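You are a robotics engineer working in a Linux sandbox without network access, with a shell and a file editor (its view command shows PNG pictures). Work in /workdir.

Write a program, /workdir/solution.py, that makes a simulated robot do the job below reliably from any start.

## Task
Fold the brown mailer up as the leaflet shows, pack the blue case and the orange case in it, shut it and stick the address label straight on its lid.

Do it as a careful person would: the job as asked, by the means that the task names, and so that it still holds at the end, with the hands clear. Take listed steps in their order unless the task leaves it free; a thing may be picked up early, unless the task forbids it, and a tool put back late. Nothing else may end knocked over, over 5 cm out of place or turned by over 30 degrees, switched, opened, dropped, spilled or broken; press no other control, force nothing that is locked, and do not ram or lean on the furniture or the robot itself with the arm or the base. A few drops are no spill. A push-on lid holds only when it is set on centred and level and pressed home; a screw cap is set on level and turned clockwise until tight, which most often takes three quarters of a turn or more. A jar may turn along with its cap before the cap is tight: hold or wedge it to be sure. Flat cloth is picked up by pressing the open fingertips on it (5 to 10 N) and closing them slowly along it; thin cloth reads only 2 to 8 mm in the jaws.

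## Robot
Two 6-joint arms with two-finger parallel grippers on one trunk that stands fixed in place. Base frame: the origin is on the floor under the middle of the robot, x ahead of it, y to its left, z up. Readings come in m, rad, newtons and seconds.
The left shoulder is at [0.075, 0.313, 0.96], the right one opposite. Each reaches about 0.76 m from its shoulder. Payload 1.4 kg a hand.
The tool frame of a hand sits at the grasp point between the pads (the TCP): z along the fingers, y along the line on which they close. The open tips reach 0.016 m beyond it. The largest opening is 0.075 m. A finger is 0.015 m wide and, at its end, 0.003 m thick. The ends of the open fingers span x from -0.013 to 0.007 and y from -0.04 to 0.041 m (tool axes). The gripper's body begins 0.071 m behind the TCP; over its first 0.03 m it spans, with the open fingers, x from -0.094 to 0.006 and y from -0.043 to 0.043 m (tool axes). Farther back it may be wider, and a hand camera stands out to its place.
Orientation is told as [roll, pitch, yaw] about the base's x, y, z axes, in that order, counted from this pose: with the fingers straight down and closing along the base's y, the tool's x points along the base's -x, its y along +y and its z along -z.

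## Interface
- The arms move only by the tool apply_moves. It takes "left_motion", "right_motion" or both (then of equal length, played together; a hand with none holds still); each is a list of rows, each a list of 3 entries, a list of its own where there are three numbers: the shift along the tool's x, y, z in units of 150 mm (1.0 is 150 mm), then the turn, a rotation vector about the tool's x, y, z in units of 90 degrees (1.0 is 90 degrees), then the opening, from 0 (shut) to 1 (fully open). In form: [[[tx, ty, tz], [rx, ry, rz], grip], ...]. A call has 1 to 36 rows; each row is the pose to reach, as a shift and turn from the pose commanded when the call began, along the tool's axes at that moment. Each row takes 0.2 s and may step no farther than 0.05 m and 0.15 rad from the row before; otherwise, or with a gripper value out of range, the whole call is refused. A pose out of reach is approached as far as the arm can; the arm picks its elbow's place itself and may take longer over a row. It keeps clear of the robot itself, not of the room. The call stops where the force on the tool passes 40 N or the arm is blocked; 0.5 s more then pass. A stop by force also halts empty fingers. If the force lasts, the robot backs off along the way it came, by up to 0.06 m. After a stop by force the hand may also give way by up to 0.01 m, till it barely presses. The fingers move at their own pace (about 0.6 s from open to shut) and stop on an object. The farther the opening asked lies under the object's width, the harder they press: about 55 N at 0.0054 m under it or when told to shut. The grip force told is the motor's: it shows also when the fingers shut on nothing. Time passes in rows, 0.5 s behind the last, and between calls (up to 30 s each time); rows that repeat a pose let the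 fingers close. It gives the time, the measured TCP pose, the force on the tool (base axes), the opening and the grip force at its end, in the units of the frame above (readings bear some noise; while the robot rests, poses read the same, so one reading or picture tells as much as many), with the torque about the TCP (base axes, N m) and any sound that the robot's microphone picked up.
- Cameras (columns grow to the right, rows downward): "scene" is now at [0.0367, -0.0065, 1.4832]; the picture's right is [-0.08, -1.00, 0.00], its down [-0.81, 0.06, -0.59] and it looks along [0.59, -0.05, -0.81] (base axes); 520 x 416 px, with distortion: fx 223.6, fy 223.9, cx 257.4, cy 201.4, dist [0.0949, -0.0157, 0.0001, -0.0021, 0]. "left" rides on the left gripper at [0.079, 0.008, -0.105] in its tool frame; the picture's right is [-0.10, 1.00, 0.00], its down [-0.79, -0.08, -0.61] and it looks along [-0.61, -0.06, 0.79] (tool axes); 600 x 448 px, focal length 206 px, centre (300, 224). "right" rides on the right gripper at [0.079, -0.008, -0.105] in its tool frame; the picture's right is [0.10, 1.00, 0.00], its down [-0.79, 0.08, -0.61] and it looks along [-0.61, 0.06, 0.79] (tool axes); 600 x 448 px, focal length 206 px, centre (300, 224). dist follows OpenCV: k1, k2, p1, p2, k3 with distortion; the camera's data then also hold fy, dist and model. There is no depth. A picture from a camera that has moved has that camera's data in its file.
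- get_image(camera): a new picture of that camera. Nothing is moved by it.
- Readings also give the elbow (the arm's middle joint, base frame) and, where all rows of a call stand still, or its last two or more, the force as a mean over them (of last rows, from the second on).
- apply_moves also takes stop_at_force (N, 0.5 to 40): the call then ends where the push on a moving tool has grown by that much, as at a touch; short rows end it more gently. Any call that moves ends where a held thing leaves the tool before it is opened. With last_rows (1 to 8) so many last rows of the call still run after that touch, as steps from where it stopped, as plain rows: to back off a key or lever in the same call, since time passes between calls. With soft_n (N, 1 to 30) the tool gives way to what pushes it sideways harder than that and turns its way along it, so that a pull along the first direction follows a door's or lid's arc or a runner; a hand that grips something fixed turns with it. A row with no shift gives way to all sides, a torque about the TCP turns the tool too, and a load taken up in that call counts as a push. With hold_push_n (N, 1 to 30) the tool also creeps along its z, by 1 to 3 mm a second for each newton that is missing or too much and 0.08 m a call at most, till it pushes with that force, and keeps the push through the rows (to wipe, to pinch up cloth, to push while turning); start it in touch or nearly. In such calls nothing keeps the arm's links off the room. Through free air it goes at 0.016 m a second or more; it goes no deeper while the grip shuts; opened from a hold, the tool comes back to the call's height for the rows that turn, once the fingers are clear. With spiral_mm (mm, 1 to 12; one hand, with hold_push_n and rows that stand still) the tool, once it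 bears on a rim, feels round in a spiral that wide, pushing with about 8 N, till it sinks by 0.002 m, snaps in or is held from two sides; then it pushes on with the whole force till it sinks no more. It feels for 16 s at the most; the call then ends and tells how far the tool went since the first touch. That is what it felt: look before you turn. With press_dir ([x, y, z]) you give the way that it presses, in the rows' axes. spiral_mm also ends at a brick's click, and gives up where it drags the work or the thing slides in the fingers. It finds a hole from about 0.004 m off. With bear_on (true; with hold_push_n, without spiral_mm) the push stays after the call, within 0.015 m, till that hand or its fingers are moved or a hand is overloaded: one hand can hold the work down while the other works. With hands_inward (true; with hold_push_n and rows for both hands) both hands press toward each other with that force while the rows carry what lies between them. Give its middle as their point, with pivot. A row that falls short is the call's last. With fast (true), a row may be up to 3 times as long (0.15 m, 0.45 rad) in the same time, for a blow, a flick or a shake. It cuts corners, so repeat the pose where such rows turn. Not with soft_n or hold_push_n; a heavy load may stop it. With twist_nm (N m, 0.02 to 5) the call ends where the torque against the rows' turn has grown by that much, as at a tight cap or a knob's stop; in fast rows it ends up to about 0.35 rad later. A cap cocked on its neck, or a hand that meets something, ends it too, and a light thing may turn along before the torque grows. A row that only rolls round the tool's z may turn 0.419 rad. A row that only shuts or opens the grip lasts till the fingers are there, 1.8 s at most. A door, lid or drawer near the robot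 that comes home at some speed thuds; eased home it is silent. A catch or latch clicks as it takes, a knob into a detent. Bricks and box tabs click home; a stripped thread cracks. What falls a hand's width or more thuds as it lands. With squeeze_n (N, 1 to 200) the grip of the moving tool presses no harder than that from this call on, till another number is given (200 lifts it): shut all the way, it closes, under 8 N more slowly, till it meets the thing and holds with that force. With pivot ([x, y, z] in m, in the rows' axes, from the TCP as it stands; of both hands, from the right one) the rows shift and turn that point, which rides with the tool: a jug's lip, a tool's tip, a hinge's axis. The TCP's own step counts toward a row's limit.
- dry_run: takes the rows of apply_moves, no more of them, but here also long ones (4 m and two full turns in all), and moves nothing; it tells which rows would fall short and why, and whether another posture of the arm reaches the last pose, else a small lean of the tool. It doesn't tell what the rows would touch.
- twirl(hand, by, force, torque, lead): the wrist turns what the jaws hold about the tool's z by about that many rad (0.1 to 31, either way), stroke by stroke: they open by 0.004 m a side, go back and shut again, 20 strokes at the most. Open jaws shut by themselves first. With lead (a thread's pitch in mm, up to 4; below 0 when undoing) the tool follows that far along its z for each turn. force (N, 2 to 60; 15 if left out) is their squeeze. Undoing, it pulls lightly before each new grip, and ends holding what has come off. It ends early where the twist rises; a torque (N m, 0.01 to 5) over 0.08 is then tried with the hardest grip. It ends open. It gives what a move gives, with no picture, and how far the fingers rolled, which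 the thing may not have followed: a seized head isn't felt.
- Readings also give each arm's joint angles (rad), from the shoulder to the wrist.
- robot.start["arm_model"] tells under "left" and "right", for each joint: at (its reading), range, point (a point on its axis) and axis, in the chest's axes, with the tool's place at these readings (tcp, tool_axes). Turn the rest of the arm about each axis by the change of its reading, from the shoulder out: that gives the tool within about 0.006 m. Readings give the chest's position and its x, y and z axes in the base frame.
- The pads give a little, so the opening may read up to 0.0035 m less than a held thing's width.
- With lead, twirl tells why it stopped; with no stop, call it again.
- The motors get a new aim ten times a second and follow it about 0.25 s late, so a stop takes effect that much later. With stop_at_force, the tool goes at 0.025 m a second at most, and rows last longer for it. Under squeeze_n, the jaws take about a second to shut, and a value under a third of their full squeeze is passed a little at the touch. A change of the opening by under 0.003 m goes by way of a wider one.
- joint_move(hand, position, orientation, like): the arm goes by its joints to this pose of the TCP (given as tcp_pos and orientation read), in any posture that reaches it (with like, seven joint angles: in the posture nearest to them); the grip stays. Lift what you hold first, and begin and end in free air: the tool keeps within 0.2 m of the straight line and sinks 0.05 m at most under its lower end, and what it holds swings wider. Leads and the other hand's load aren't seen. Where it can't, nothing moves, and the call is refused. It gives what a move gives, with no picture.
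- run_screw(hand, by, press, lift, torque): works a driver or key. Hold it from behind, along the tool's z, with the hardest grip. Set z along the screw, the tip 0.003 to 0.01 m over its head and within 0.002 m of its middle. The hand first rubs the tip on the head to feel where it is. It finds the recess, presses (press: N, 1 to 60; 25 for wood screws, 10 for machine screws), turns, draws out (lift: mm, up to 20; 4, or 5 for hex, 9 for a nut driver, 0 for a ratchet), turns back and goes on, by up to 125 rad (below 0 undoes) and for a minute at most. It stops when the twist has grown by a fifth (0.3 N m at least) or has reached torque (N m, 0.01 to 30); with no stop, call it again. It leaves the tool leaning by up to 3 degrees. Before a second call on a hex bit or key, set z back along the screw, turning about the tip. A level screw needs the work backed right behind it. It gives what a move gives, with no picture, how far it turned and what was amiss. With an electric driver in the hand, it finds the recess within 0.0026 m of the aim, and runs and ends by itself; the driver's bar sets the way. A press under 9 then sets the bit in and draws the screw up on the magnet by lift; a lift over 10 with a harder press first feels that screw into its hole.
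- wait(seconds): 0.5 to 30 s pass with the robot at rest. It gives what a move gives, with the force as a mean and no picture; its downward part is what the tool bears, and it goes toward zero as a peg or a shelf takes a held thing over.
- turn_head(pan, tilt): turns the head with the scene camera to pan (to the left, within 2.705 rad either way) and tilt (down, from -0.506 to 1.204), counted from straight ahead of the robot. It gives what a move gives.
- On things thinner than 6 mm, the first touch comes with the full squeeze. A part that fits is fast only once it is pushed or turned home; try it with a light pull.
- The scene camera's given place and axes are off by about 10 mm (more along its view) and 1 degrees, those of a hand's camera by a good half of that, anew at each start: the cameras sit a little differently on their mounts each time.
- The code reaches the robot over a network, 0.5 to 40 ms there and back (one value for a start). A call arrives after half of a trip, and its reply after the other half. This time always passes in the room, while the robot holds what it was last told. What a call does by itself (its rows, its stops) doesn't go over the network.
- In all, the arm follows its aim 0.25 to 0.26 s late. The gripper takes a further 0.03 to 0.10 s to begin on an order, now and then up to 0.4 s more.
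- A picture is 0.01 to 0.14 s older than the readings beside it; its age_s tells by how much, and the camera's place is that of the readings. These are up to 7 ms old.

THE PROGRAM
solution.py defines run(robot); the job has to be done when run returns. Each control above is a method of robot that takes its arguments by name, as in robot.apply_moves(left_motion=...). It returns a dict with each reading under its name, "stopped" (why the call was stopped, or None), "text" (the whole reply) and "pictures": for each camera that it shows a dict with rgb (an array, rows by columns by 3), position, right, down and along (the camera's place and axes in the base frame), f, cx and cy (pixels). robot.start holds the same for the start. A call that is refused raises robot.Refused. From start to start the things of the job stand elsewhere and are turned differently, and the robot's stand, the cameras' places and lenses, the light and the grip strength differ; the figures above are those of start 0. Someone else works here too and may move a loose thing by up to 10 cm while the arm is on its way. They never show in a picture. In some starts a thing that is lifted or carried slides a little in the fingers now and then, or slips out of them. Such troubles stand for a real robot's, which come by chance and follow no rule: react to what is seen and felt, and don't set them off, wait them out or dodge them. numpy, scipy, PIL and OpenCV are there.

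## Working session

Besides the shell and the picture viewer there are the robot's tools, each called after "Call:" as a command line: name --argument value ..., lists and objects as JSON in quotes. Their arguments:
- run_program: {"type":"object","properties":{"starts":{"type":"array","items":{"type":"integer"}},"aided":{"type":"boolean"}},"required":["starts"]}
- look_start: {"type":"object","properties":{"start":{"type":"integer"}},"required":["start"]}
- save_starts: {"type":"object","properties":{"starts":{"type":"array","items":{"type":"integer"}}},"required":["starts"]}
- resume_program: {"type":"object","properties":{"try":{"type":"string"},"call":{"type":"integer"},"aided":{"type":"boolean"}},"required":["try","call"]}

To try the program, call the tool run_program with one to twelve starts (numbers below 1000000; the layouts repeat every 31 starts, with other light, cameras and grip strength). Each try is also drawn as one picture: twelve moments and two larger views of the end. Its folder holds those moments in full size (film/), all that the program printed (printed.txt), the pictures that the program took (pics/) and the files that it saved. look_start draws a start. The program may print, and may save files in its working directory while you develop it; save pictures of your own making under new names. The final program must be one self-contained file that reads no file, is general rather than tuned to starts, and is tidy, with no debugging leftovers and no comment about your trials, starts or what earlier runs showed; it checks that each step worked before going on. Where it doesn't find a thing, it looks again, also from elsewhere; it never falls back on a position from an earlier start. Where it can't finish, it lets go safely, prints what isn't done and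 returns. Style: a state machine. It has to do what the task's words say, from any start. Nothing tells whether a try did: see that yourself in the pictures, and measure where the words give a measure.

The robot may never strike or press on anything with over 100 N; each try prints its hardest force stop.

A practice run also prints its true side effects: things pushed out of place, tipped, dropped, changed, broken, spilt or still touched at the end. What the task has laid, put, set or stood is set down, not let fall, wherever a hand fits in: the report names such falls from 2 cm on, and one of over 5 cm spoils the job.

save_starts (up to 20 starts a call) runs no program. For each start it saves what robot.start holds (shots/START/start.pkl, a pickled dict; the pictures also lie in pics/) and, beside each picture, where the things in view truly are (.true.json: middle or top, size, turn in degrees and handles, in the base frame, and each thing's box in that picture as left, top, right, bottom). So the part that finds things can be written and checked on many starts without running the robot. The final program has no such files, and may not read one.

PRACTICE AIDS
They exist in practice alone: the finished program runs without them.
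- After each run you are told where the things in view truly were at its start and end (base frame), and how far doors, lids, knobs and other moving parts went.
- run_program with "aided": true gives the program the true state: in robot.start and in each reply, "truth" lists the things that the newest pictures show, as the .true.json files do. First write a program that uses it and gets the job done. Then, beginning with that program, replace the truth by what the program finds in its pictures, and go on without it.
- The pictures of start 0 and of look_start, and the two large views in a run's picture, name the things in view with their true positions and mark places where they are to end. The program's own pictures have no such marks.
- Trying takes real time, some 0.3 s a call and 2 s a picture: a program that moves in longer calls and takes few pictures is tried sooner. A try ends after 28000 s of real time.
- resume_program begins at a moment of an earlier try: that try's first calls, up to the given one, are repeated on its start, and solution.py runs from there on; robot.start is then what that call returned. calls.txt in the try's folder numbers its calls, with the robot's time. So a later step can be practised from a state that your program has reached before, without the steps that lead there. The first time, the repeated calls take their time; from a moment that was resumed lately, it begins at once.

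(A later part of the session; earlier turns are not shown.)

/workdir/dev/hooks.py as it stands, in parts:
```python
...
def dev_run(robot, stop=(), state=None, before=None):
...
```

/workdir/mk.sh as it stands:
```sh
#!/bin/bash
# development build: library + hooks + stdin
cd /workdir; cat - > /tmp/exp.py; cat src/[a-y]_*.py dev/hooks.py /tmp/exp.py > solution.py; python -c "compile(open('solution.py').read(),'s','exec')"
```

```bash
cd /workdir; cat src/j_job.py
```

```text
# ---------------------------------------------------------------- the job, as a state machine

class Job(Skills):
    """Each state is a method that does one step, checks it and names the next state."""

    def __init__(self, robot):
        super().__init__(robot)
        self.grasp = FRONT_GRASP
        self.packed = []

    # ------------------------------------------------------------ getting ready

    def look_round(self):
        self.take(self.robot.turn_head(pan=0.0, tilt=1.0))
        self.park("right", "left")
        view = self.look()
        fit = self.find_blank(view, LOOSE)
        self.mailer = fit.thing
        if self.sight_blank(view) is None:
            raise Trouble("the flat mailer isn't to be seen")
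        self.survey(view)
        self.calibrate()
        self.survey(self.look())
        x, y, yaw = STATIONS["closing"][0]
        self.choose_label_hold([Mailer(x=x, y=y, yaw=yaw + turn) for turn in (-10, 0, 10)])
        for name in STATIONS:
            self.choose_station(name, but=CASES)
        return "clear_cases"

    def clear_cases(self):
        self.measure()
        for name in CASES:
            self.spot_case(name)
        balls = self.work_balls()
        for name in sorted(CASES, key=lambda name: self.cases[name]["x"]):
            room = (self.cases[name].distance(balls[:, :3]) - balls[:, 3]).min()
            if room < 0.012:
                place, better = self.parking_place(name, balls)
                if better > room + 0.004:
                    self.move_case(name, place)
        self.park()
        for name in CASES:
            self.spot_case(name)
        return "slide_blank"

    def slide_blank(self):
        self.measure()
        for _ in range(9):
            if apart(self.mailer, self.stations["scoop"]) < 0.014:
                return "pinch_side"
            self.slide_stroke(self.slide_path()[1])
        raise Trouble("the blank doesn't slide to its place")

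    # ------------------------------------------------------------ front and back wall

    def touch_end(self, m, tilt, grip):
        """Run the left hand's outer fingertip along the table up to the end of the left side. Gives the blank as it is felt there."""
        def way(r, **more):
            return end_way(m, 0, r, tilt, grip, **more)

        self.run("left", way(125, above=8), way(124, above=2), way(124, down=4), step=0.007, ramp=2)
        self.run("left", way(115, inward=4, down=4), step=0.007, ramp=1.5, rest=1)
        miss = m.own(self["left"].tip(finger_toward(way(0).R, -EZ))) + [FLOOR_X + 114, 0, 0]
        dev_side('touch %s' % miss)  #DEV
        x, y, z = m.at(np.clip(miss[0], -6, 6), 0, np.clip(miss[2], -4, 4))
        return m.but(x=x, y=y, z=z - TABLE)

    def scoop_side(self, m):
        """Curl the end up by the friction of a pad on its edge, till it stays off the table; then slide the pad under it and pinch."""
        for tilt, lifts in ((10, (2, 10)), (14, (2, 10, 20, 31))):
            felt = self.touch_end(m, tilt, 0.55)
            self.run("left", end_way(felt, 0, 115, tilt, 0.55, inward=4), end_way(felt, 2, 115, tilt, 0.55, inward=4), step=0.005, ramp=1.5)
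            self.run("left", *[end_way(felt, lift, 114, tilt, 0.55, inward=3.5, up=0.5) for lift in lifts[1:]], step=0.009, rest=len(lifts) // 2)
            dev_side('up')  #DEV
            self.run("left", end_way(felt, lifts[-1] / 3, 115, tilt, 0.55, inward=1.5), end_way(felt, lifts[-1] / 3, 127, tilt, 0.55), step=0.012)
            dev_side('off')  #DEV
        self.run("left", end_way(felt, 0, 125, 25, 0.36, above=4), end_way(felt, 0, 123, 25, 0.36, down=2), end_way(felt, 0, 114, 25, 0.36, inward=2.5, down=2), step=0.007, ramp=1.5)
        dev_side('in')  #DEV
        self.run("left", end_way(felt, 5, 112, 35, 0.36, inward=2.5), end_way(felt, 9, 106, 50, 0.36, inward=2.5), end_way(felt, 12, 96, 62, 0.3, inward=2.5, up=0.3), step=0.007, rest=1)
        dev_side('under')  #DEV
        R = self["left"].goal.R
        finger = finger_toward(R, -EZ)
        tip = self["left"].tip(finger)
        self.run("left", at_tip(tip, R, 0.3, finger, m.way(1, 0, 0.5)), at_tip(tip, R, 0.04, finger, 0.5 * EZ))
        return self.shut("left") > 1.2

    def pinch_side(self):
        """Work a finger under the end of the left side, which is limp enough for that, while the right hand holds the blank."""
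        m = self.mailer
        point = m.at(40, -10, 3)
        R = self.best_axes("right", [(m, point + EZ * 0.001, end_way(m, 0, 123, 10, 0.6))], ("floor", "table"), m.R @ heading(-20, 62, 0, -1), (0, 15, 28, 40))
        self.go("left", end_way(m, 0, 123, 10, 0.6, above=25))
        self.go("right", at_tip(point + EZ * 0.025, R))
        m = self.confirm()
        self.press_on(at_tip(m.at(40, -10, 3), R), "right", 16)
        for _ in range(4):
            if self.scoop_side(m):
                break
            self.run("left", end_way(m, 12, 130, 50, 0.55), end_way(m, 6, 125, 10, 0.55), step=0.02)
        else:
            raise Trouble("the left hand doesn't get under the blank")
        self.lift_off("right")
        return "take_front"

    def take_front(self):
        """Lift the blank by its left side, and hand its front wall to the right hand."""
        self.park("right")
        self.mailer = hanging(self.stations["handover"])
        start, end = self["left"].goal, lifted_way(self.mailer)
        self.run("left", start.but(EZ * 0.03), start.toward(end, 0.25).but(EZ * 0.02), end, step=0.02)
        self.wait(1)
        sway = {"x": 0.012, "y": 0.012, "yaw": 5, "roll": 5, "pitch": 5, "back": 2, "left outer": 6, "left inner": 8}
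        self.go("right", front_way(self.measure(sway).but(front=4), FRONT_GRASP).back(0.055, 0.9))
        way = front_way(self.measure(sway).but(front=4), FRONT_GRASP)
        self.run("right", way.back(0.04, 0.9), way.but(grip=0.9), step=0.015)
        self.run("right", way.but(grip=0.16), rest=1)
        if self.shut("right") < 1.2:
            raise Trouble("the right hand missed the front wall")
        self.let_go("left", 0.6, 0.05)
        return "raise_floor"

    def measure_grasp(self, free, cameras=("scene",)):
        """See the mailer, and with it where the right hand holds the front wall."""
        R, t = self.measure(free, cameras).frames["front"]
        (x, y, _), fingers = (self["right"].tip() - t) @ R * 1000, self["right"].pose[1][:, 2] @ R
        self.grasp = x, -FLOOR_Y - y, np.degrees(np.arctan2(-fingers[0], fingers[1]))
        note("grasp", np.array(self.grasp))  #DEV

    def hold_front(self, *steps, **options):
        """Take the front wall through (mailer, push) pairs."""
        self.run("right", *[front_way(m, self.grasp, push) for m, push in steps], **options)
        self.mailer = steps[-1][0]
        if self["right"].gap < 0.0012:
            raise Trouble("the front wall has slipped out of the right hand")

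    def raise_floor(self):
        """Stand the floor up about the back crease, while the left hand holds the back wall down."""
        self.hold_front((self.stations["raising"].but(plate=20, front=8, z=0.008), (0, 0)), step=0.015)
        self.mailer = self.stations["raising"].but(propped=1, pitch=-16, back=7, front=9)
        self.measure_grasp({"pitch": 4, "roll": 3, "front": 4, "back": 4})
        m = self.stations["raising"].but(plate=20, front=8)
        point = m.at(-25, 80, 3)
        scenes = [(m.but(plate=a), point + EZ * 0.001, front_way(m.but(plate=a), self.grasp)) for a in (20, 82)]
        R = self.best_axes("left", scenes, ("back", "lid", "table"), m.R @ aim(lean(15, 126), rot_z(200 * DEG)[:, 0]), (0, 15, 28, 40))
        self.go("left", at_tip(point + EZ * 0.04, R))
        self.run_both({"left": at_tip(point + EZ * 0.014, R), "right": front_way(m, self.grasp)}, step=0.012)
        self.press_on(at_tip(point, R), "left", 16)
        self.mailer = m.but(plate=22, front=5)
        self.measure_grasp({"plate": 3, "front": 4, "lid": 3})
        m = self.mailer.but(front=3, lid=0)
        for plate in (35, 60, 82):
            c, s = np.cos(plate * DEG), np.sin(plate * DEG)
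            self.hold_front((m.but(plate=plate), (2 * s + plate / 20 * c, 2 * c - plate / 20 * s)), step=0.015)
        self.lift_off("left", 0.02)
        self.park("left")
        return "crease_back"

    def crease_back(self):
        """Turn the blank to where the right hand can bend the back crease right over, and then to where its sides are folded."""
        m, there = self.mailer.but(yaw=wrap(self.mailer["yaw"], 360), front=2), self.stations["creasing"]
        self.hold_front((m.but(plate=76, z=0.005), (0, 0)), *[(spun(m, there, t).but(plate=76 + 10 * t, z=0.008), (0, 0)) for t in np.linspace(0, 1, 7)])
        for plate, push in ((88, (0, -2)), (95, (1.5, -6)), (108, (1, -6)), (120, (0, -6)), (132, (-1, -5)), (143, (-1.5, -4))):
            self.hold_front((there.but(plate=plate), push), step=0.012)
        self.hold_front((there.but(plate=151), (-1.5, -4)))
        self.wait(20)
        self.hold_front((there.but(plate=120), (0, -3)), (there.but(plate=100, z=0.008), (0, 0)))
        m = self.stations["left"]
        self.hold_front(*[(swung_back(there, m, t), (0, 0)) for t in np.linspace(0, 1, 6)])
        self.hold_front((m.but(plate=36, front=4, z=0.004), (0, 0)), (m.but(plate=20, front=24), (0, -2)), (m.but(front=52), (0, -3)),
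                        (m.but(front=75), (0, -4)), (m.but(front=92), (0, -5)), step=0.015)
        self.fold(back=78, front=90)
        self.measure_grasp({"back": 8, "lid": 3, "front": 3})
        return "left_ears"

    # ------------------------------------------------------------ the sides

    def fold_ears(self, hand):
        s = -SIDE[hand]
        for wall, k in (("back", 1), ("front", -1)):
            usual = aim(lean(40, 90 - 90 * s - 25 * k * s), -s * EX)
            self.overbend(hand, "%s %s ear" % (hand, wall), (s * (EAR_X + 31), k * (FLOOR_Y + 27)), 158, 1.3, usual, (20, 30, 40, 50, 60),
                          [self.mailer.but(back=92)] * (wall == "back"))

    def left_ears(self):
        self.hold_front((self.mailer.but(front=92), (0, -12)), ramp=4)
        self.fold_ears("left")
        self.measure({"back": 6, "lid": 3})
        return "left_side"

    def under_side(self, hand, tipped):
        """Tip the box with the other hand, so that a fingertip gets under a side that lies flat, and set it down again."""
        m, other = self.mailer, OTHER[hand]
        self.go(hand, side_way(m, hand, 0, 0, 60, r=76, y=-20, off=0, above=20))
        hold = self.ease(other)
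        self.run(other, tipped(hold, 1), step=0.02)
        self.run(hand, side_way(m, hand, 0, 0, 60, r=36, y=-20, off=0, above=13), step=0.015)
        self.run_both({hand: [side_way(m, hand, 20, 0, 60, y=-16, press=1), side_way(m, hand, 25, 0, 59, press=1.3), side_way(m, hand, 30, 0, 56, press=1.3)],
                       other: [tipped(hold, 0.5), hold, hold.but(push=-14 * EZ)]}, step=0.012, ramp=5)

    def stand_side(self, hand, **options):
        m = self.mailer
        self.run(hand, side_way(m, hand, 50, 0, 42, press=1.2), side_way(m, hand, 70, 0, 25, press=1.3), side_way(m, hand, 90, 5, 10, press=1.5), step=0.012, **options)

    def nudge_back(self):
        """Push the back wall upright by the lid's left wing; it has sagged since it was creased."""
        m = self.mailer
        states = [m.but(back=angle) for angle in (m["back"] - 10, m["back"], 86, 96)]
        spots = [state.on("left wing", -88, 140, -6) for state in states]
        scenes = [(max(state, m, key=lambda m: m["back"]), point, None) for state, (point, _) in zip(states, spots)]
        R = self.best_axes("left", scenes, ("left wing",), m.R @ aim(lean(45, 170), -EY), (20, 30, 40, 50, 60))
        ways = [at_tip(point, R, push=Q[:, 2] * force) for (point, Q), force in zip(spots, (0, 0.2, 0.5, 0.8))]
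        self.go("left", ways[0])
        self.run("left", *ways[1:], step=0.015, rest=2)
        self.run("left", ways[2].back(0), ways[1].back(0), ways[1].back(0).but(m.way(-0.05, 0, 0)), step=0.015)
        self.fold(back=85)

    def roll_side(self, hand):
        """Roll a side over the ears and squeeze it, till the tab of its inner wall is in the floor."""
        m = self.mailer
        self.stand_side(hand)
        self.run(hand, side_way(m, hand, 92, 30, 5, r=36, off=4, press=2), step=0.012)
        for rolled, r, outside, pull in ((60, 34, 0, (-2, -2)), (80, 34, 18, (-1.5, -3)), (95, 34, 16, (-1.5, -3.5)), (112, 34, 12, (-1.5, -4)),
                                         (128, 35, 2, (-1, -4)), (150, 39, 2, (0, -2)), (162, 44, 2, (0, -1))):
            inside = abs(m.own(side_way(m, hand, 92, rolled, 0, r, off=0).tip)[0])
            grip = (85 + outside - inside) / 75 if outside else 0.6
            self.run(hand, side_way(m, hand, 92, rolled, 0, r, off=0, grip=grip, pull=pull), step=0.012)
        self.fold(side_done(hand))

    def seat_side(self, hand):
        """Squeeze a rolled side lightly and stroke it downward, till the tab of its inner wall clicks into the floor."""
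        way, clicks = side_grip(self.mailer, hand).but(EZ * 0.003), self.clicks
        self.run(hand, way, rest=6, squeeze_n=20, step=0.005)
        width = self[hand].gap
        note('grip', self.reply[hand + '_grip_force']); dev_side('shut')  #DEV
        if not 0.005 < width < 0.014:
            raise Trouble("the %s side didn't roll over" % hand)
        for pinch in (0.0002, 0.0006, 0.001):
            light = way.but(grip=(width - pinch) / OPENING)
            self.run(hand, light.but(grip=0.18), light, rest=3, squeeze_n=200)
            note('grip', self.reply[hand + '_grip_force']); dev_side('light')  #DEV
            self.run(hand, light.but(push=-14 * EZ), light.but(-EZ * 0.011, push=-14 * EZ), ramp=4, step=0.003, rest=2)
            note('grip', self.reply[hand + '_grip_force']); dev_side('down')  #DEV
            self.run(hand, light.but(-EZ * 0.008), ramp=8)
            self.run(hand, way.but(-EZ * 0.008, grip=0.18), rest=1)
            self.run(hand, way.but(grip=0.18), step=0.005)
            if self.clicks > clicks:
                return
        raise Trouble("the tab of the %s side didn't click home" % hand)

    def left_side(self):
        self.under_side("left", lambda hold, share: hold.but(EZ * 0.04 * share))
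        m = self.measure({"back": 4, "left outer": 10} | self.side_guess("left", 30))
        self.stand_side("left", rest=3)
        self.run("left", side_way(m, "left", 60, 0, 30), side_way(m, "left", 35, 0, 50), side_way(m, "left", 35, 0, 50, r=80), step=0.015)
        self.fold(side_folds("left", 50, 0))
        self.nudge_back()
        m = self.mailer
        self.go("left", side_way(m, "left", 35, 0, 50, r=80))
        self.run("left", side_way(m, "left", 35, 0, 50))
        self.roll_side("left")
        self.seat_side("left")
        return "swap_hands"

    def side_guess(self, hand, outer):
        self.fold(side_folds(hand, outer, 0))
        return {hand + " inner": 8}

    def swap_hands(self):
        """Hold the box by its finished side, and carry it to where the right hand has room."""
        self.shut("left", 50, side_grip(self.mailer, "left"))
        self.let_go("right", 0.25, 0.07)
        self.fold(front=83)
        self.go("right", PARK["right"].but([0.05, 0.12, 0]))
        self.carry_box(self.stations["right"])
        self.run("left", self["left"].goal.but(push=-12 * EZ), ramp=4)
        self.measure({"back": 3, "lid": 3})
        return "right_side"

    def right_side(self):
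        self.fold_ears("right")
        m = self.measure({"back": 3, "lid": 3})
        self.under_side("right", lambda hold, share: turned(hold, m.at(-85, 0, 0), m.way(0, -12 * DEG * share, 0)).but(push=-3 * EZ))
        self.measure({"back": 3, "right outer": 10} | self.side_guess("right", 30))
        self.roll_side("right")
        self.seat_side("right")
        self.let_go("right", 0.4, 0.08)
        self.park("right")
        self.choose_station("closing")
        self.carry_box(self.stations["closing"])
        self.let_go("left", 0.45, 0.08)
        self.fold(BOXED)
        return "pack"

    # ------------------------------------------------------------ packing and closing

    def pack(self):
        self.park()
        for name, x in zip(sorted(CASES), (30, -30)):
            if name not in self.packed:
                self.spot_case(name)
                self.measure({"back": 3, "lid": 3})
                case = self.take_case(name)
                self.run("left", case_grip(case, 0).but(EZ * 0.075), step=0.025)
                m = self.confirm({"back": 3, "lid": 3})

                def way(y, z, grip=0.0):
                    return case_grip(Case(x=m.at(x, y, 0)[0], y=m.at(x, y, 0)[1], z=z / 1000, yaw=m["yaw"]), grip)

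                self.go("left", way(-8, 76))
                self.run("left", way(6, 62), way(6, 40), way(4, 10), way(4, 3).but(push=-1.5 * EZ), step=0.012, rest=1)
                self.run("left", way(4, 3, 0.69), rest=1, squeeze_n=200)
                self.run("left", way(2, 30, 0.69), way(-8, 85, 0.69), step=0.02)
                self.packed.append(name)
                self.park("left")
        return "fold_wings"

    def hold_flap(self, hand):
        way = flap_grip(self.mailer.but(flap=max(10, self.mailer["flap"])), hand, 25, 14, 0.8)
        self.go(hand, way.back(0.06))
        self.run(hand, way, step=0.015)
        self.fold(lid=-1, flap=28)
        if self.shut(hand, 40, flap_grip(self.mailer, hand, 20, 12, 0)) < 1.2:
            raise Trouble("the %s hand missed the tuck flap" % hand)
        self.run(hand, flap_grip(self.mailer, hand, 20, 12, 0, (0, -3)))

    def measure_lid(self):
        """See the box with its lid standing open, and how far its wings are folded."""
        wings = {hand + " wing": (0, 30, 60, 95) for hand in HANDS}
        return self.measure({"back": 3, "lid": 4, "flap": 8} | dict.fromkeys(wings, 10), guesses=wings)

    def fold_wings(self):
        """Fold each wing of the lid in, while the other hand steadies the lid by its tuck flap."""
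        for turn, hand in enumerate(("right", "left") * 3):
            s, wing = -SIDE[hand], hand + " wing"
            enough = 94 if turn < 4 else 90
            if self.measure_lid()[wing] < enough:
                self.hold_flap(OTHER[hand])
                m = self.measure({"back": 3, "lid": 5, "flap": 8})
                self.overbend(hand, wing, (s * (LID_X + 32), 160), 178, 2.2, aim(lean(60, 90 - 100 * s), -s * EX), (30, 45, 60, 75),
                              counter=self[OTHER[hand]].goal.but(push=m.way(0, -2.5, -3)))
                self.park(hand)
                self.let_go(OTHER[hand], 0.8, 0.07)
                self.fold(lid=0, flap=8, back=83)
                self.park()
            elif self.mailer[OTHER[hand] + " wing"] >= enough:
                self.fold(WINGS_IN)
                return "bend_flap"
        raise Trouble("the lid's wings don't stay folded")

    def bend_flap(self):
        """Crease the tuck flap with the right hand."""
        self.hold_flap("right")
        m = self.mailer.but(back=81)
        for lid, tilt in ((-8, 35), (-18, 55), (-22, 72), (-24, 85)):
            self.run("right", flap_grip(m.but(lid=lid, flap=tilt + 9 - lid), "right", tilt, 12, 0, (0.5, -5)), step=0.015)
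        self.run("right", flap_grip(m.but(back=83, lid=-3, flap=65), "right", 55, 12, 0), step=0.02)
        self.let_go("right", 0.8, 0.07)
        self.fold(back=83, lid=0, flap=56)
        self.park("right")
        self.measure({"back": 3, "lid": 4, "flap": 10})
        return "tuck_lid"

    def tuck_lid(self):
        """Hold the flap bent between the left fingertips and bring the lid down, then press it shut with the right hand."""
        m = self.mailer.but(back=83, lid=0)
        self.go("left", flap_press(m, 5, 1, off=25))
        self.run("left", flap_press(m, 5, 1, off=4), step=0.01)
        for lid, flap, tilt, grip, press, down in ((5, m["flap"] + 16, 5, 1, 0.3, 1.5), (8, 95, 0, 0.9, 1, 2), (8, 112, 0, 0.65, 1.3, 2)):
            self.run("left", flap_press(m.but(lid=lid, flap=flap), tilt, grip, press=press, down=down), step=0.01)
        for back, lid, flap, tilt, down, forward in ((84, 8, 130, 0, 2, 0), (85, 10, 140, 0, 2, 0), (90, 20, 140, 8, 3, 0.5), (90, 32, 140, 16, 3, 0.5), (90, 45, 132, 20, 2.5, 0),
                                                     (90, 56, 120, 20, 2.5, 0), (90, 65, 110, 20, 2.5, 0), (90, 73, 104, 20, 2.5, 0)):
            self.run("left", flap_span(m.but(back=back, lid=lid, flap=flap), tilt, 32 if lid < 60 else 26, down, forward), step=0.01)
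        self.mailer = m = m.but(lid=84, flap=86)
        self.go("right", lid_press(m, off=25), margin=0.005)
        self.run("right", lid_press(m, off=4), lid_press(m, press=3), step=0.008)
        way = self["left"].goal.back(0, 0.9)
        self.run("left", way.but(m.way(0, -0.012, 0.006)), way.but(m.way(-0.02, -0.015, 0.06)), step=0.01)
        self.park("left")
        self.run("right", lid_press(m.but(lid=90), press=3), lid_press(m.but(lid=95), press=4), lid_press(m.but(lid=97), press=6), step=0.008, rest=1)
        way = self["right"].goal
        self.run("right", way.but(m.way(0, -0.008, 0), push=m.way(0, -2.5, -6)), step=0.004, rest=2)
        self.lift_off("right", 0.05)
        self.fold(SHUT)
        self.park()
        self.measure({"back": 3, "lid": 5})
        return "take_label"

    # ------------------------------------------------------------ the label

    def take_label(self):
        self.find_label(self.look())
        self.choose_label_hold([self.mailer])

        def way(y, z, grip):
            return label_way(self.label, self.label_hold, (0, y, z), grip, self.label_rise)

        self.go("right", way(-62, 13, 0.5))
        fit = Fit(self.label, [self.look("right")], {"x": 0.004, "y": 0.004, "yaw": 3}, "bright")
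        note("label", self.label, fit); compare(self)  #DEV
        self.run("right", way(-24, 1, 0.5), step=0.01)
        self.shut("right", 20, way(-11 - 13 * np.cos(self.label_rise * DEG), 13 * np.sin(self.label_rise * DEG), 0))
        self.run("right", *[way(y, z, 0) for y, z in ((-22, 15), (-20, 25), (-14, 45), (-10, 75))], step=0.005)
        self.look(); self.look("right")  #DEV
        return "stick_label"

    def stick_label(self):
        m = self.measure()

        def way(y, z, rise=25, grip=0.0, down=0):
            return label_way(m, self.label_hold, (LABEL_X, y, z), grip, rise, down)

        self.go("right", way(-8, 120, 30))
        self.look(); self.look("right")  #DEV
        self.run("right", way(-8, 95, 30), way(-9, 87, 30), step=0.006)
        self.run("right", way(-13, 76, 27), way(-14, 67), way(-14, 62, down=1), step=0.004, rest=1)
        self.go("left", wipe_way(m, LABEL_X, 30, 85), margin=0.008)
        self.run("left", wipe_way(m, LABEL_X, 30, 64), wipe_way(m, LABEL_X, 30, 58, 2), wipe_way(m, LABEL_X, 30, 58, 6), step=0.006, rest=1)
        self.run("right", way(-14, 67, grip=0.16), rest=1, squeeze_n=200)
        self.run("right", way(-35, 68, grip=0.16), way(-50, 80, grip=0.16), step=0.004)
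        self.park("right")
        self.run("left", wipe_way(m, LABEL_X, 5, 58, 6), wipe_way(m, LABEL_X, -24, 58, 6), step=0.006)
        self.lift_off("left", 0.05)
        self.park()
        self.look()
        return None

    def work(self, state="look_round"):
        while state:
            dev_state(self, state)  #DEV
            try:
                state = getattr(self, state)()
            except Moved as trouble:
                note("MOVED", trouble)  #DEV
                if state not in ("clear_cases", "slide_blank", "pack"):
                    raise
                self.park()
```

```bash
cd /workdir; ./mk.sh <<'E'
def run(robot): dev_run(robot)
E
cat dev/hooks.py; cat src/a_geom.py src/b_rig.py
```

```text
# ---- development hooks
import pickle, time, os, traceback
np.set_printoptions(precision=1, suppress=True, linewidth=250)
LOG = open('log.txt', 'a')
TRUTH, CLOCK, VIEWS = {}, [0.0], []
def true_state(name):
    t = TRUTH.get(name)
    return t and dict(x=t['centre'][0], y=t['centre'][1], yaw=t['yaw'])
def true_folds():
    return {n[13:].replace('wall top','top').replace(' wall','').replace('lid wing','wing').replace('tuck ',''): t['now'] for n, t in TRUTH.items() if 'now' in t and 'mailer' in n}
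short = lambda n: ''.join(w[0] for w in n.split()) if ' ' in n else n
def show(a):
    if isinstance(a, Fit): return '%s n%d/%.2f' % (show(a.thing), a.count, a.share) + ' sd ' + ' '.join('%.1f' % (v * (1000 if k in 'xyz' else 1)) for k, v in a.spread.items())
    if isinstance(a, Thing): return '<' + ' '.join('%s %.0f' % (short(k), v * (1000 if k in ('x', 'y', 'z') else 1)) for k, v in a.state.items() if not isinstance(a, Mailer) or k in ('x', 'y', 'z', 'yaw', 'roll', 'pitch', 'plate', 'front', 'back', 'lid', 'flap')) + '>'
    if isinstance(a, float): return '%.3f' % a
    return str(a).replace('array', '').replace('\n', '')
def note(*a): print('%4.0f' % CLOCK[0], *map(show, a), file=LOG, flush=True)
def dev_truth(reply):
    if 'truth' in reply: TRUTH.update({t['name']: t for t in reply['truth']})
SEEN = {}
def dev_folds(force=False):
    out = []
    for k, v in sorted(true_folds().items()):
        if abs(v - SEEN.get(k, 0)) > (1.5 if k == 'back' else 2.5) or (force and abs(v) > 3): SEEN[k] = v; out.append('%s %.0f' % (short(k), v))
    return ' '.join(out)
def dev_off(m):
    t = TRUTH.get('brown mailer')
    if not t or not m: return ''
    R, c = m.frames['floor']; d = (np.array(t['centre']) - (c + R[:, 2] * .0012)) @ rot_z(m['yaw'] * DEG) * 1000
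    return 'm %.0f %.0f %.0f' % tuple(d) + (' %.0fd' % wrap(t['yaw'] - m['yaw'], 360) if t['tilt'] < 60 else '') + (' t%d' % t['tilt'] if t['tilt'] else '')
LAST = {}
def dev_reply(rig, reply):
    CLOCK[0] = reply.get('time', CLOCK[0]); dev_truth(reply); LAST['n'] = LAST.get('n', 0) + 1
    for l in reply['text'].split('\n'):
        if l and (':' not in l or any(k in l for k in ('reach', 'sound', 'heard', 'click', 'stop'))) and 'so far' not in l: note('   >>', l[:200])
def dev_moved(rig, paths, ok):
    names = [f.name for f in traceback.extract_stack() if f.name not in ('run', 'run_both', 'move', 'dev_moved', 'work', '<module>', '<lambda>')]
    m = getattr(rig, 'mailer', None); folds = dev_folds()
    if not m or ('go' in names and not folds and ok) or 'calibrate' in names: return
    o = ['  .' + names[-1][:10]]
    for h in paths:
        a = rig[h]; Z = rot_z(m['yaw'] * DEG); w = paths[h][-1]
        o.append('%s(%.0f %.0f %.0f) lag(%.0f %.0f %.0f) g%.1f' % (h[0], *((a.tip() - m.middle * [1, 1, 0] - EZ * TABLE) @ Z * 1000), *((a.tip() - w.tip) @ Z * 1000), a.gap * 1000))
    note(*o, folds, '|', dev_off(m))
def dev_fit(cell, fit, free, views=()):
    if views: dev_save('fit_%d' % views[0].number, dict(state=fit.thing.state, views=[v.number for v in views], free=free, start=cell.mailer.state))
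    T = true_folds(); m = fit.thing
    note('  fit n%d/%.2f' % (fit.count, fit.share), dev_off(m), *['%s %.0f(%s)' % (short(k), m[k] * (1000 if k in 'xyz' else 1), '%.0f' % T[k] if k in T else '') for k in free or {} if k not in ('x', 'y', 'yaw')])
STOP = []
class Halt(Exception): pass
CALLS = [0]
class Counted:
    def __init__(s, robot): s._r = robot
    def __getattr__(s, name):
        f = getattr(s._r, name)
        if name in ('start', 'Refused'): return f
        def call(**k):
            CALLS[0] += 1; r = f(**k); CLOCK[0] = r.get('time', CLOCK[0]); return r
        return call
def dev_state(cell, state):
    note('STATE', state, '#%d' % CALLS[0], 'at', cell.mailer, dev_folds(True), 'cpu %.0f' % time.process_time())
    dev_save('at_%s' % state, freeze(cell.__dict__) | {'_time': CLOCK[0], '_call': CALLS[0]})
    if state in STOP: raise Halt()
def dev_run(robot, stop=(), state=None, before=None):
    import glob
    STOP.extend(stop); dev_truth(robot.start); robot = Counted(robot); t = robot.start.get('time', 0)
    if t > 0:
        for path in sorted(glob.glob('/workdir/runs/*/at_*.pkl'), key=os.path.getmtime, reverse=True):
            d = pickle.load(open(path, 'rb'))
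            if abs(d['_time'] - t) < 0.08 and (not state or path.endswith('at_%s.pkl' % state)): break
        else: note('NO STATE FOR', t); return
        job = object.__new__(Job); job.__dict__.update(getattr(Job, 'dev_defaults', {})); job.__dict__.update(thaw(d)); job.robot, job.reply = robot, robot.start
        state = os.path.basename(path)[3:-4]; CALLS[0] = d.get('_call', 0); CLOCK[0] = t; note('resumed', path)
    else: job = Job(robot)
    try:
        if before: state = before(job) or state
        job.work(*[state] * bool(state)); note('DONE', dev_folds(True))
    except Halt: note('HALT')
    except Exception as e: note('FAIL', repr(e)[:150], [(f.name, f.lineno) for f in traceback.extract_tb(e.__traceback__)][2:], dev_folds(True))
    return job
def dev_side(tag):
    T = true_folds(); a, b, c = (T.get('left ' + k, 0) for k in ('outer', 'top', 'inner'))
    note('  side', tag, '%.1f %.1f %.1f' % (a, b, c), 'end %.1f' % (55.2 * np.sin(a * DEG) + 6.5 * np.sin((a + b) * DEG) + 53.3 * np.sin((a + b + c) * DEG)))
def dev_view(cell, camera, view, reply):
    dev_truth(reply)
    if 'truth' in reply or True:
        v = dict(view.__dict__); v['rgb'] = cv2.imencode('.png', np.uint8(np.clip(view.rgb + .5, 0, 255)))[1]; v['open'] = cv2.imencode('.png', np.uint8(view.open))[1]
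        n = len(VIEWS); VIEWS.append(camera); view.number = n
        with open('views.pkl', 'ab') as f: pickle.dump(dict(n=n, t=CLOCK[0], camera=camera, view=v, belief=cell.mailer and cell.mailer.state, truth=dict(TRUTH)), f)
def dev_save(name, data): pickle.dump(data, open(name + '.pkl', 'wb'))
def freeze(o):
    if isinstance(o, Thing): return ('thing', type(o).__name__, o.state)
    if isinstance(o, (Way, Arm, Bench)): return ('object', type(o).__name__, freeze(o.__dict__))
    if isinstance(o, dict): return {k: freeze(v) for k, v in o.items() if k not in ('robot', 'reply')}
    if isinstance(o, list): return [freeze(v) for v in o]
    return o
def thaw(o):
    if isinstance(o, tuple) and o and isinstance(o[0], str) and o[0] == 'thing': return globals()[o[1]](**o[2])
    if isinstance(o, tuple) and o and isinstance(o[0], str) and o[0] == 'object':
        x = object.__new__(globals()[o[1]]); x.__dict__.update(thaw(o[2])); return x
    if isinstance(o, dict): return {k: thaw(v) for k, v in o.items()}
    if isinstance(o, list): return [thaw(v) for v in o]
    return o
def dev_keep(cell, name):
    dev_save(name, freeze(cell.__dict__)); note('kept', name, cell.reply['time'])
def compare(cell, tag=''):
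    o = [tag]
    for name, t in (('brown mailer', cell.mailer), ('blue case', cell.cases.get('blue')), ('orange case', cell.cases.get('orange')), ('address label', cell.label)):
        s = true_state(name)
        if s and t: o.append('%s %.0f %.0f %.1f' % (name[:4], (t['x'] - s['x']) * 1e3, (t['y'] - s['y']) * 1e3, wrap(t['yaw'] - s['yaw'], 180)))
    note('belief-truth', *o)
import re
from functools import cached_property

import cv2
import numpy as np
from scipy.ndimage import gaussian_filter1d
from scipy.optimize import least_squares
from scipy.sparse.csgraph import dijkstra
from scipy.spatial.transform import Rotation

# ---------------------------------------------------------------- geometry

TABLE = 0.74
HANDS = ("left", "right")
SIDE = {"left": 1, "right": -1}
OTHER = {"left": "right", "right": "left"}
DOWN = np.diag([-1.0, 1.0, -1.0])
EX, EY, EZ = np.eye(3)
DEG = np.pi / 180


def rot_x(a):
    c, s = np.cos(a), np.sin(a)
    return np.array([[1, 0, 0], [0, c, -s], [0, s, c]])


def rot_y(a):
    c, s = np.cos(a), np.sin(a)
    return np.array([[c, 0, s], [0, 1, 0], [-s, 0, c]])


def rot_z(a):
    c, s = np.cos(a), np.sin(a)
    return np.array([[c, -s, 0], [s, c, 0], [0, 0, 1]])


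def rot(vector):
    return cv2.Rodrigues(np.asarray(vector, float))[0]


def rotvec(R):
    return Rotation.from_matrix(R).as_rotvec()


def unit(v):
    v = np.asarray(v, float)
    return v / np.linalg.norm(v)


def wrap(a, period=2 * np.pi):
    return (a + period / 2) % period - period / 2


def aim(fingers, camera_side):
    """Tool axes with the fingers along one direction and the camera toward another."""
    z = unit(fingers)
    y = unit(np.cross(z, camera_side))
    return np.array([np.cross(y, z), y, z]).T


# ---------------------------------------------------------------- arm kinematics

Q_LOW = np.array([-2.583, -1.536, 0.44, -1.536, 0.035, -2.059])
Q_HIGH = np.array([3.019, 2.059, 3.054, 1.536, 3.107, 2.059])
UPPER, FORE, FORE_BEND = 0.264, np.hypot(0.245, 0.06), np.arctan2(0.06, 0.245)
REACH = 0.5134
WRIST = np.array([0.044, 0, 0.1663])
SAG = np.outer([0, 0.002, 0.0017, 0.006, 0.007, 0.008], [10, 8, 4, 4, 8]) * (np.arange(6)[:, None] < [2, 3, 3, 4, 6])


def shoulder(hand):
    return np.array([0.06, 0.3 * SIDE[hand], 0.96])


def solve_joints(hand, p, R):
    """Joint angles that give a tool pose, or come nearest to it; and how much of the arm's reach is left there."""
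    s = SIDE[hand]
    w = p - R @ WRIST - shoulder(hand)
    pan = np.arctan2(w[1], w[0])
    M = rot_z(-pan) @ R @ DOWN
    pitch, lean, roll = np.arctan2(M[0, 2], M[2, 2]), -np.arcsin(M[1, 2]), np.arctan2(M[1, 0], M[1, 1])
    r, z = np.hypot(w[0], w[1]) - 0.02 + 0.074 * np.sin(pitch), w[2] + 0.074 * np.cos(pitch)
    bend = np.arccos(np.clip((min(r * r + z * z, REACH ** 2) - UPPER ** 2 - FORE ** 2) / (2 * UPPER * FORE), -1, 1))
    q2 = np.arctan2(r, z) - np.arctan2(FORE * np.sin(bend), UPPER + FORE * np.cos(bend))
    q3 = bend + FORE_BEND
    return np.array([-s * pan, q2, q3, pitch - q2 - q3 + np.pi, np.pi / 2 + s * lean, s * roll]), REACH - np.hypot(r, z)


def joints_for(hand, p, R):
    return solve_joints(hand, p, R)[0]


def chain(hand, q):
    """Tool position and axes at some joint angles, with a point on each joint's axis and its direction."""
    s = SIDE[hand]
    R = rot_z(-s * q[0])
    points, axes = [shoulder(hand), shoulder(hand) + R @ [0.02, 0, 0]], [-s * EZ] + [R[:, 1]] * 3
    for angle, link in ((q[1], [0, 0, UPPER]), (q[2] - np.pi / 2, [0.245, 0, 0.06]), (q[3] - np.pi / 2, [0, 0, -0.074])):
        R = R @ rot_y(angle)
        points.append(points[-1] + R @ link)
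    axes.append(s * R[:, 0])
    R = R @ rot_x(s * (q[4] - np.pi / 2)) @ rot_z(s * q[5])
    axes.append(s * R[:, 2])
    return points[-1] + R @ DOWN @ WRIST, R @ DOWN, np.array(points + points[-1:]), np.array(axes)


def sagged(hand, q):
    """Joint angles as the arm's own weight bends them."""
    p, R, points, axes = chain(hand, q)
    masses = np.array([(points[1] + points[2]) / 2, (points[2] + points[3]) / 2, points[3], points[4], p - R @ [0.04, 0, 0.11]])
    arms = masses[None] - points[:, None]
    return q + np.sum(SAG * (axes[:, None, 1] * arms[..., 0] - axes[:, None, 0] * arms[..., 1]), 1)


# ---------------------------------------------------------------- moving the arms

OPENING = 0.075
TIP = 0.016
STIFFNESS = np.array([80.0, 80.0, 80.0, 11.0, 10.0, 10.0])
FRICTION_LAG = np.array([3.0, 7.5, 6.0, 4.5, 4.5, 4.5]) * 1e-3
USUAL_OFFSETS, USUAL_SHIFT = np.array([0, -0.03, 0.01, 0, 0, 0]), np.array([0.004, 0, -0.001])


class Trouble(Exception):
    """A step could not be done."""


class Way:
    """A waypoint: true tool position and axes, the opening, and the force that the fingertips are to exert."""

    def __init__(self, p, R, grip, push=(0, 0, 0)):
        self.p, self.R, self.grip, self.push = np.array(p, float), R, grip, np.array(push, float)

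    @property
    def tip(self):
        return self.p + self.R[:, 2] * TIP

    def back(self, distance, grip=None):
        """The waypoint drawn back along the fingers, with no push."""
        return self.but(-self.R[:, 2] * distance, grip, (0, 0, 0))

    def but(self, shift=(0, 0, 0), grip=None, push=None):
        return Way(self.p + shift, self.R, self.grip if grip is None else grip, self.push if push is None else push)

    def toward(self, other, t):
        return Way(self.p + (other.p - self.p) * t, self.R @ rot(rotvec(self.R.T @ other.R) * t),
                   self.grip + (other.grip - self.grip) * t, self.push + (other.push - self.push) * t)


def at_tip(point, R, grip=0.0, finger=0, push=(0, 0, 0)):
    """The waypoint that puts the end of a finger (+1, -1; 0 for their middle) at a point."""
    return Way(point - R @ [0, finger * grip * OPENING / 2, TIP], R, grip, push)


def in_steps(last, goals, step, turn, ramp=1.0):
    """Rows (a waypoint for each hand) that lead through others with no more than a given shift, turn and change of force."""
    rows = []
    for goal in goals:
        n = max(max(np.linalg.norm(way.p - last[h].p) / step, np.linalg.norm(rotvec(last[h].R.T @ way.R)) / turn,
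                    np.linalg.norm(way.push - last[h].push) / ramp) for h, way in goal.items())
        n = max(1, int(np.ceil(n - 1e-6)))
        rows += [{h: last[h].toward(way, k / n) for h, way in goal.items()} for k in range(1, n + 1)]
        last = goal
    return rows


class Arm:
    """One arm: what it was last told, and how its readings map to where it truly is."""

    def __init__(self, hand, reply):
        self.hand = hand
        self.offsets, self.shift = USUAL_OFFSETS, USUAL_SHIFT
        self.mount_p, self.mount_R = np.zeros(3), np.eye(3)
        self.trend = np.zeros(6)
        self.update(reply)
        self.resync(self.gap / OPENING)

    def update(self, reply):
        h = self.hand
        self.read = (np.array(reply[h + "_tcp_pos"], float),
                     Rotation.from_euler("xyz", reply[h + "_orientation"]).as_matrix() @ DOWN)
        self.force = np.array(reply[h + "_wrist_force"], float)
        self.gap = float(reply[h + "_finger_gap"])

    def resync(self, grip):
        self.told = self.read
        self.goal = Way(*self.pose, min(grip, 1.0))
        self.last_q = joints_for(self.hand, *self.read)

    @property
    def pose(self):
        p, R = chain(self.hand, sagged(self.hand, joints_for(self.hand, *self.read)) + self.offsets)[:2]
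        return p + self.shift, R

    @property
    def now(self):
        return Way(*self.pose, min(self.gap / OPENING, 1.0))

    def tip(self, finger=0):
        p, R = self.pose
        return p + R @ [0, finger * self.gap / 2, TIP]

    def stiffness(self, way):
        """The force that each metre of lag at the fingertips stands for."""
        p, R, points, axes = chain(self.hand, joints_for(self.hand, way.p, way.R))
        levers = np.cross(axes, way.tip - points)
        return np.linalg.inv(levers.T @ (levers / STIFFNESS[:, None]))

    def joint_margin(self, way):
        """How far the arm is from the end of its joints' range at a waypoint; a quarter metre of reach counts as a radian."""
        q, reach = solve_joints(self.hand, way.p - self.shift, way.R)
        return min(np.delete(q - self.offsets - Q_LOW, 2).min(), (Q_HIGH - q + self.offsets).min(), 4 * reach)

    def order(self, way):
        """The pose to command for a waypoint, allowing for the joints' offsets, softness and friction."""
        if self.joint_margin(way) < -0.06:
            raise Trouble("a pose is out of the %s arm's reach" % self.hand)
        q = joints_for(self.hand, way.p - self.shift, way.R)
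        p, R, points, axes = chain(self.hand, q)
        torque = np.sum(axes * np.cross(p + R[:, 2] * TIP - points, way.push), 1)
        q = 2 * q - sagged(self.hand, q) - self.offsets + torque / STIFFNESS
        self.trend = np.clip(self.trend + (q - self.last_q) / FRICTION_LAG, -1, 1)
        self.last_q = q
        return chain(self.hand, np.clip(q + self.trend * FRICTION_LAG, Q_LOW + 0.01, Q_HIGH - 0.01))[:2]


class Rig:
    """Both arms and the cameras."""

    def __init__(self, robot):
        self.robot = robot
        self.reply = robot.start
        self.clicks = 0
        self.arms = {h: Arm(h, robot.start) for h in HANDS}

    def __getitem__(self, hand):
        return self.arms[hand]

    def take(self, reply):
        self.reply = reply
        self.clicks += "heard: click" in reply["text"]
        for arm in self.arms.values():
            arm.update(reply)
        dev_reply(self, reply)  #DEV

    def wait(self, seconds):
        self.take(self.robot.wait(seconds=seconds))

    def move(self, paths, step=0.035, turn=0.11, ramp=2.0, rest=0, **options):
        """Lead one or both hands through waypoints, in step with each other. Tells whether they got there."""
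        paths = {h: path if isinstance(path, list) else [path] for h, path in paths.items()}
        goals = [{h: path[min(i, len(path) - 1)] for h, path in paths.items()} for i in range(max(map(len, paths.values())))]
        ways = in_steps({h: self[h].goal for h in paths}, goals, step, turn, ramp)
        rows = [{h: Way(*self[h].order(way[h]), way[h].grip) for h in paths} for way in ways + ways[-1:] * rest]
        while rows:
            rows = in_steps({h: Way(*self[h].told, self[h].goal.grip) for h in rows[0]}, rows, 0.049, 0.148)
            played = self._play(rows[:36], options)
            if not played:
                dev_moved(self, paths, False)  #DEV
                return False
            if self.reply["stopped"]:
                held = {h: Way(*arm.order(arm.goal), arm.goal.grip) for h, arm in self.arms.items() if h not in paths}
                rows, played = [held | row for row in rows], played - 1
            rows = rows[played:]
        dev_moved(self, paths, True)  #DEV
        for h in paths:
            self[h].goal = goals[-1][h]
        return True

    def _play(self, rows, options):
        """Play up to 36 rows. Tells how many of them were begun, or 0 if it is no use going on."""
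        motion = {}
        for h in rows[0]:
            p, R = self[h].told
            motion[h + "_motion"] = [[(R.T @ (row[h].p - p) / 0.15).tolist(), (rotvec(R.T @ row[h].R) / (np.pi / 2)).tolist(),
                                      float(np.clip(row[h].grip, 0, 1))] for row in rows]
        self.take(self.robot.apply_moves(**motion, **options))
        text = self.reply["text"]
        stop = re.search(r"stopped in row (\d+)", text)
        short = re.search(r"\(row (\d+): [^;]*; short by ([\d.]+) m and ([\d.]+) rad", text)
        if not self.reply["stopped"] and not short:
            for h, row in rows[-1].items():
                self[h].told = row.p, row.R
            return len(rows)
        last = int((stop or short)[1]) if stop or short else len(rows)
        for h, row in rows[last - 1].items():
            self[h].resync(row.grip)
        if not self.reply["stopped"]:
            return last if float(short[2]) < 0.02 and float(short[3]) < 0.12 else 0
        for arm in self.arms.values():
            arm.told = arm.read
        loose = re.search(r"\((\w+) hand\): the held thing left the tool", text)
        return last if loose and (self[loose[1]].gap > 0.0012 or self[loose[1]].goal.grip) else 0
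```

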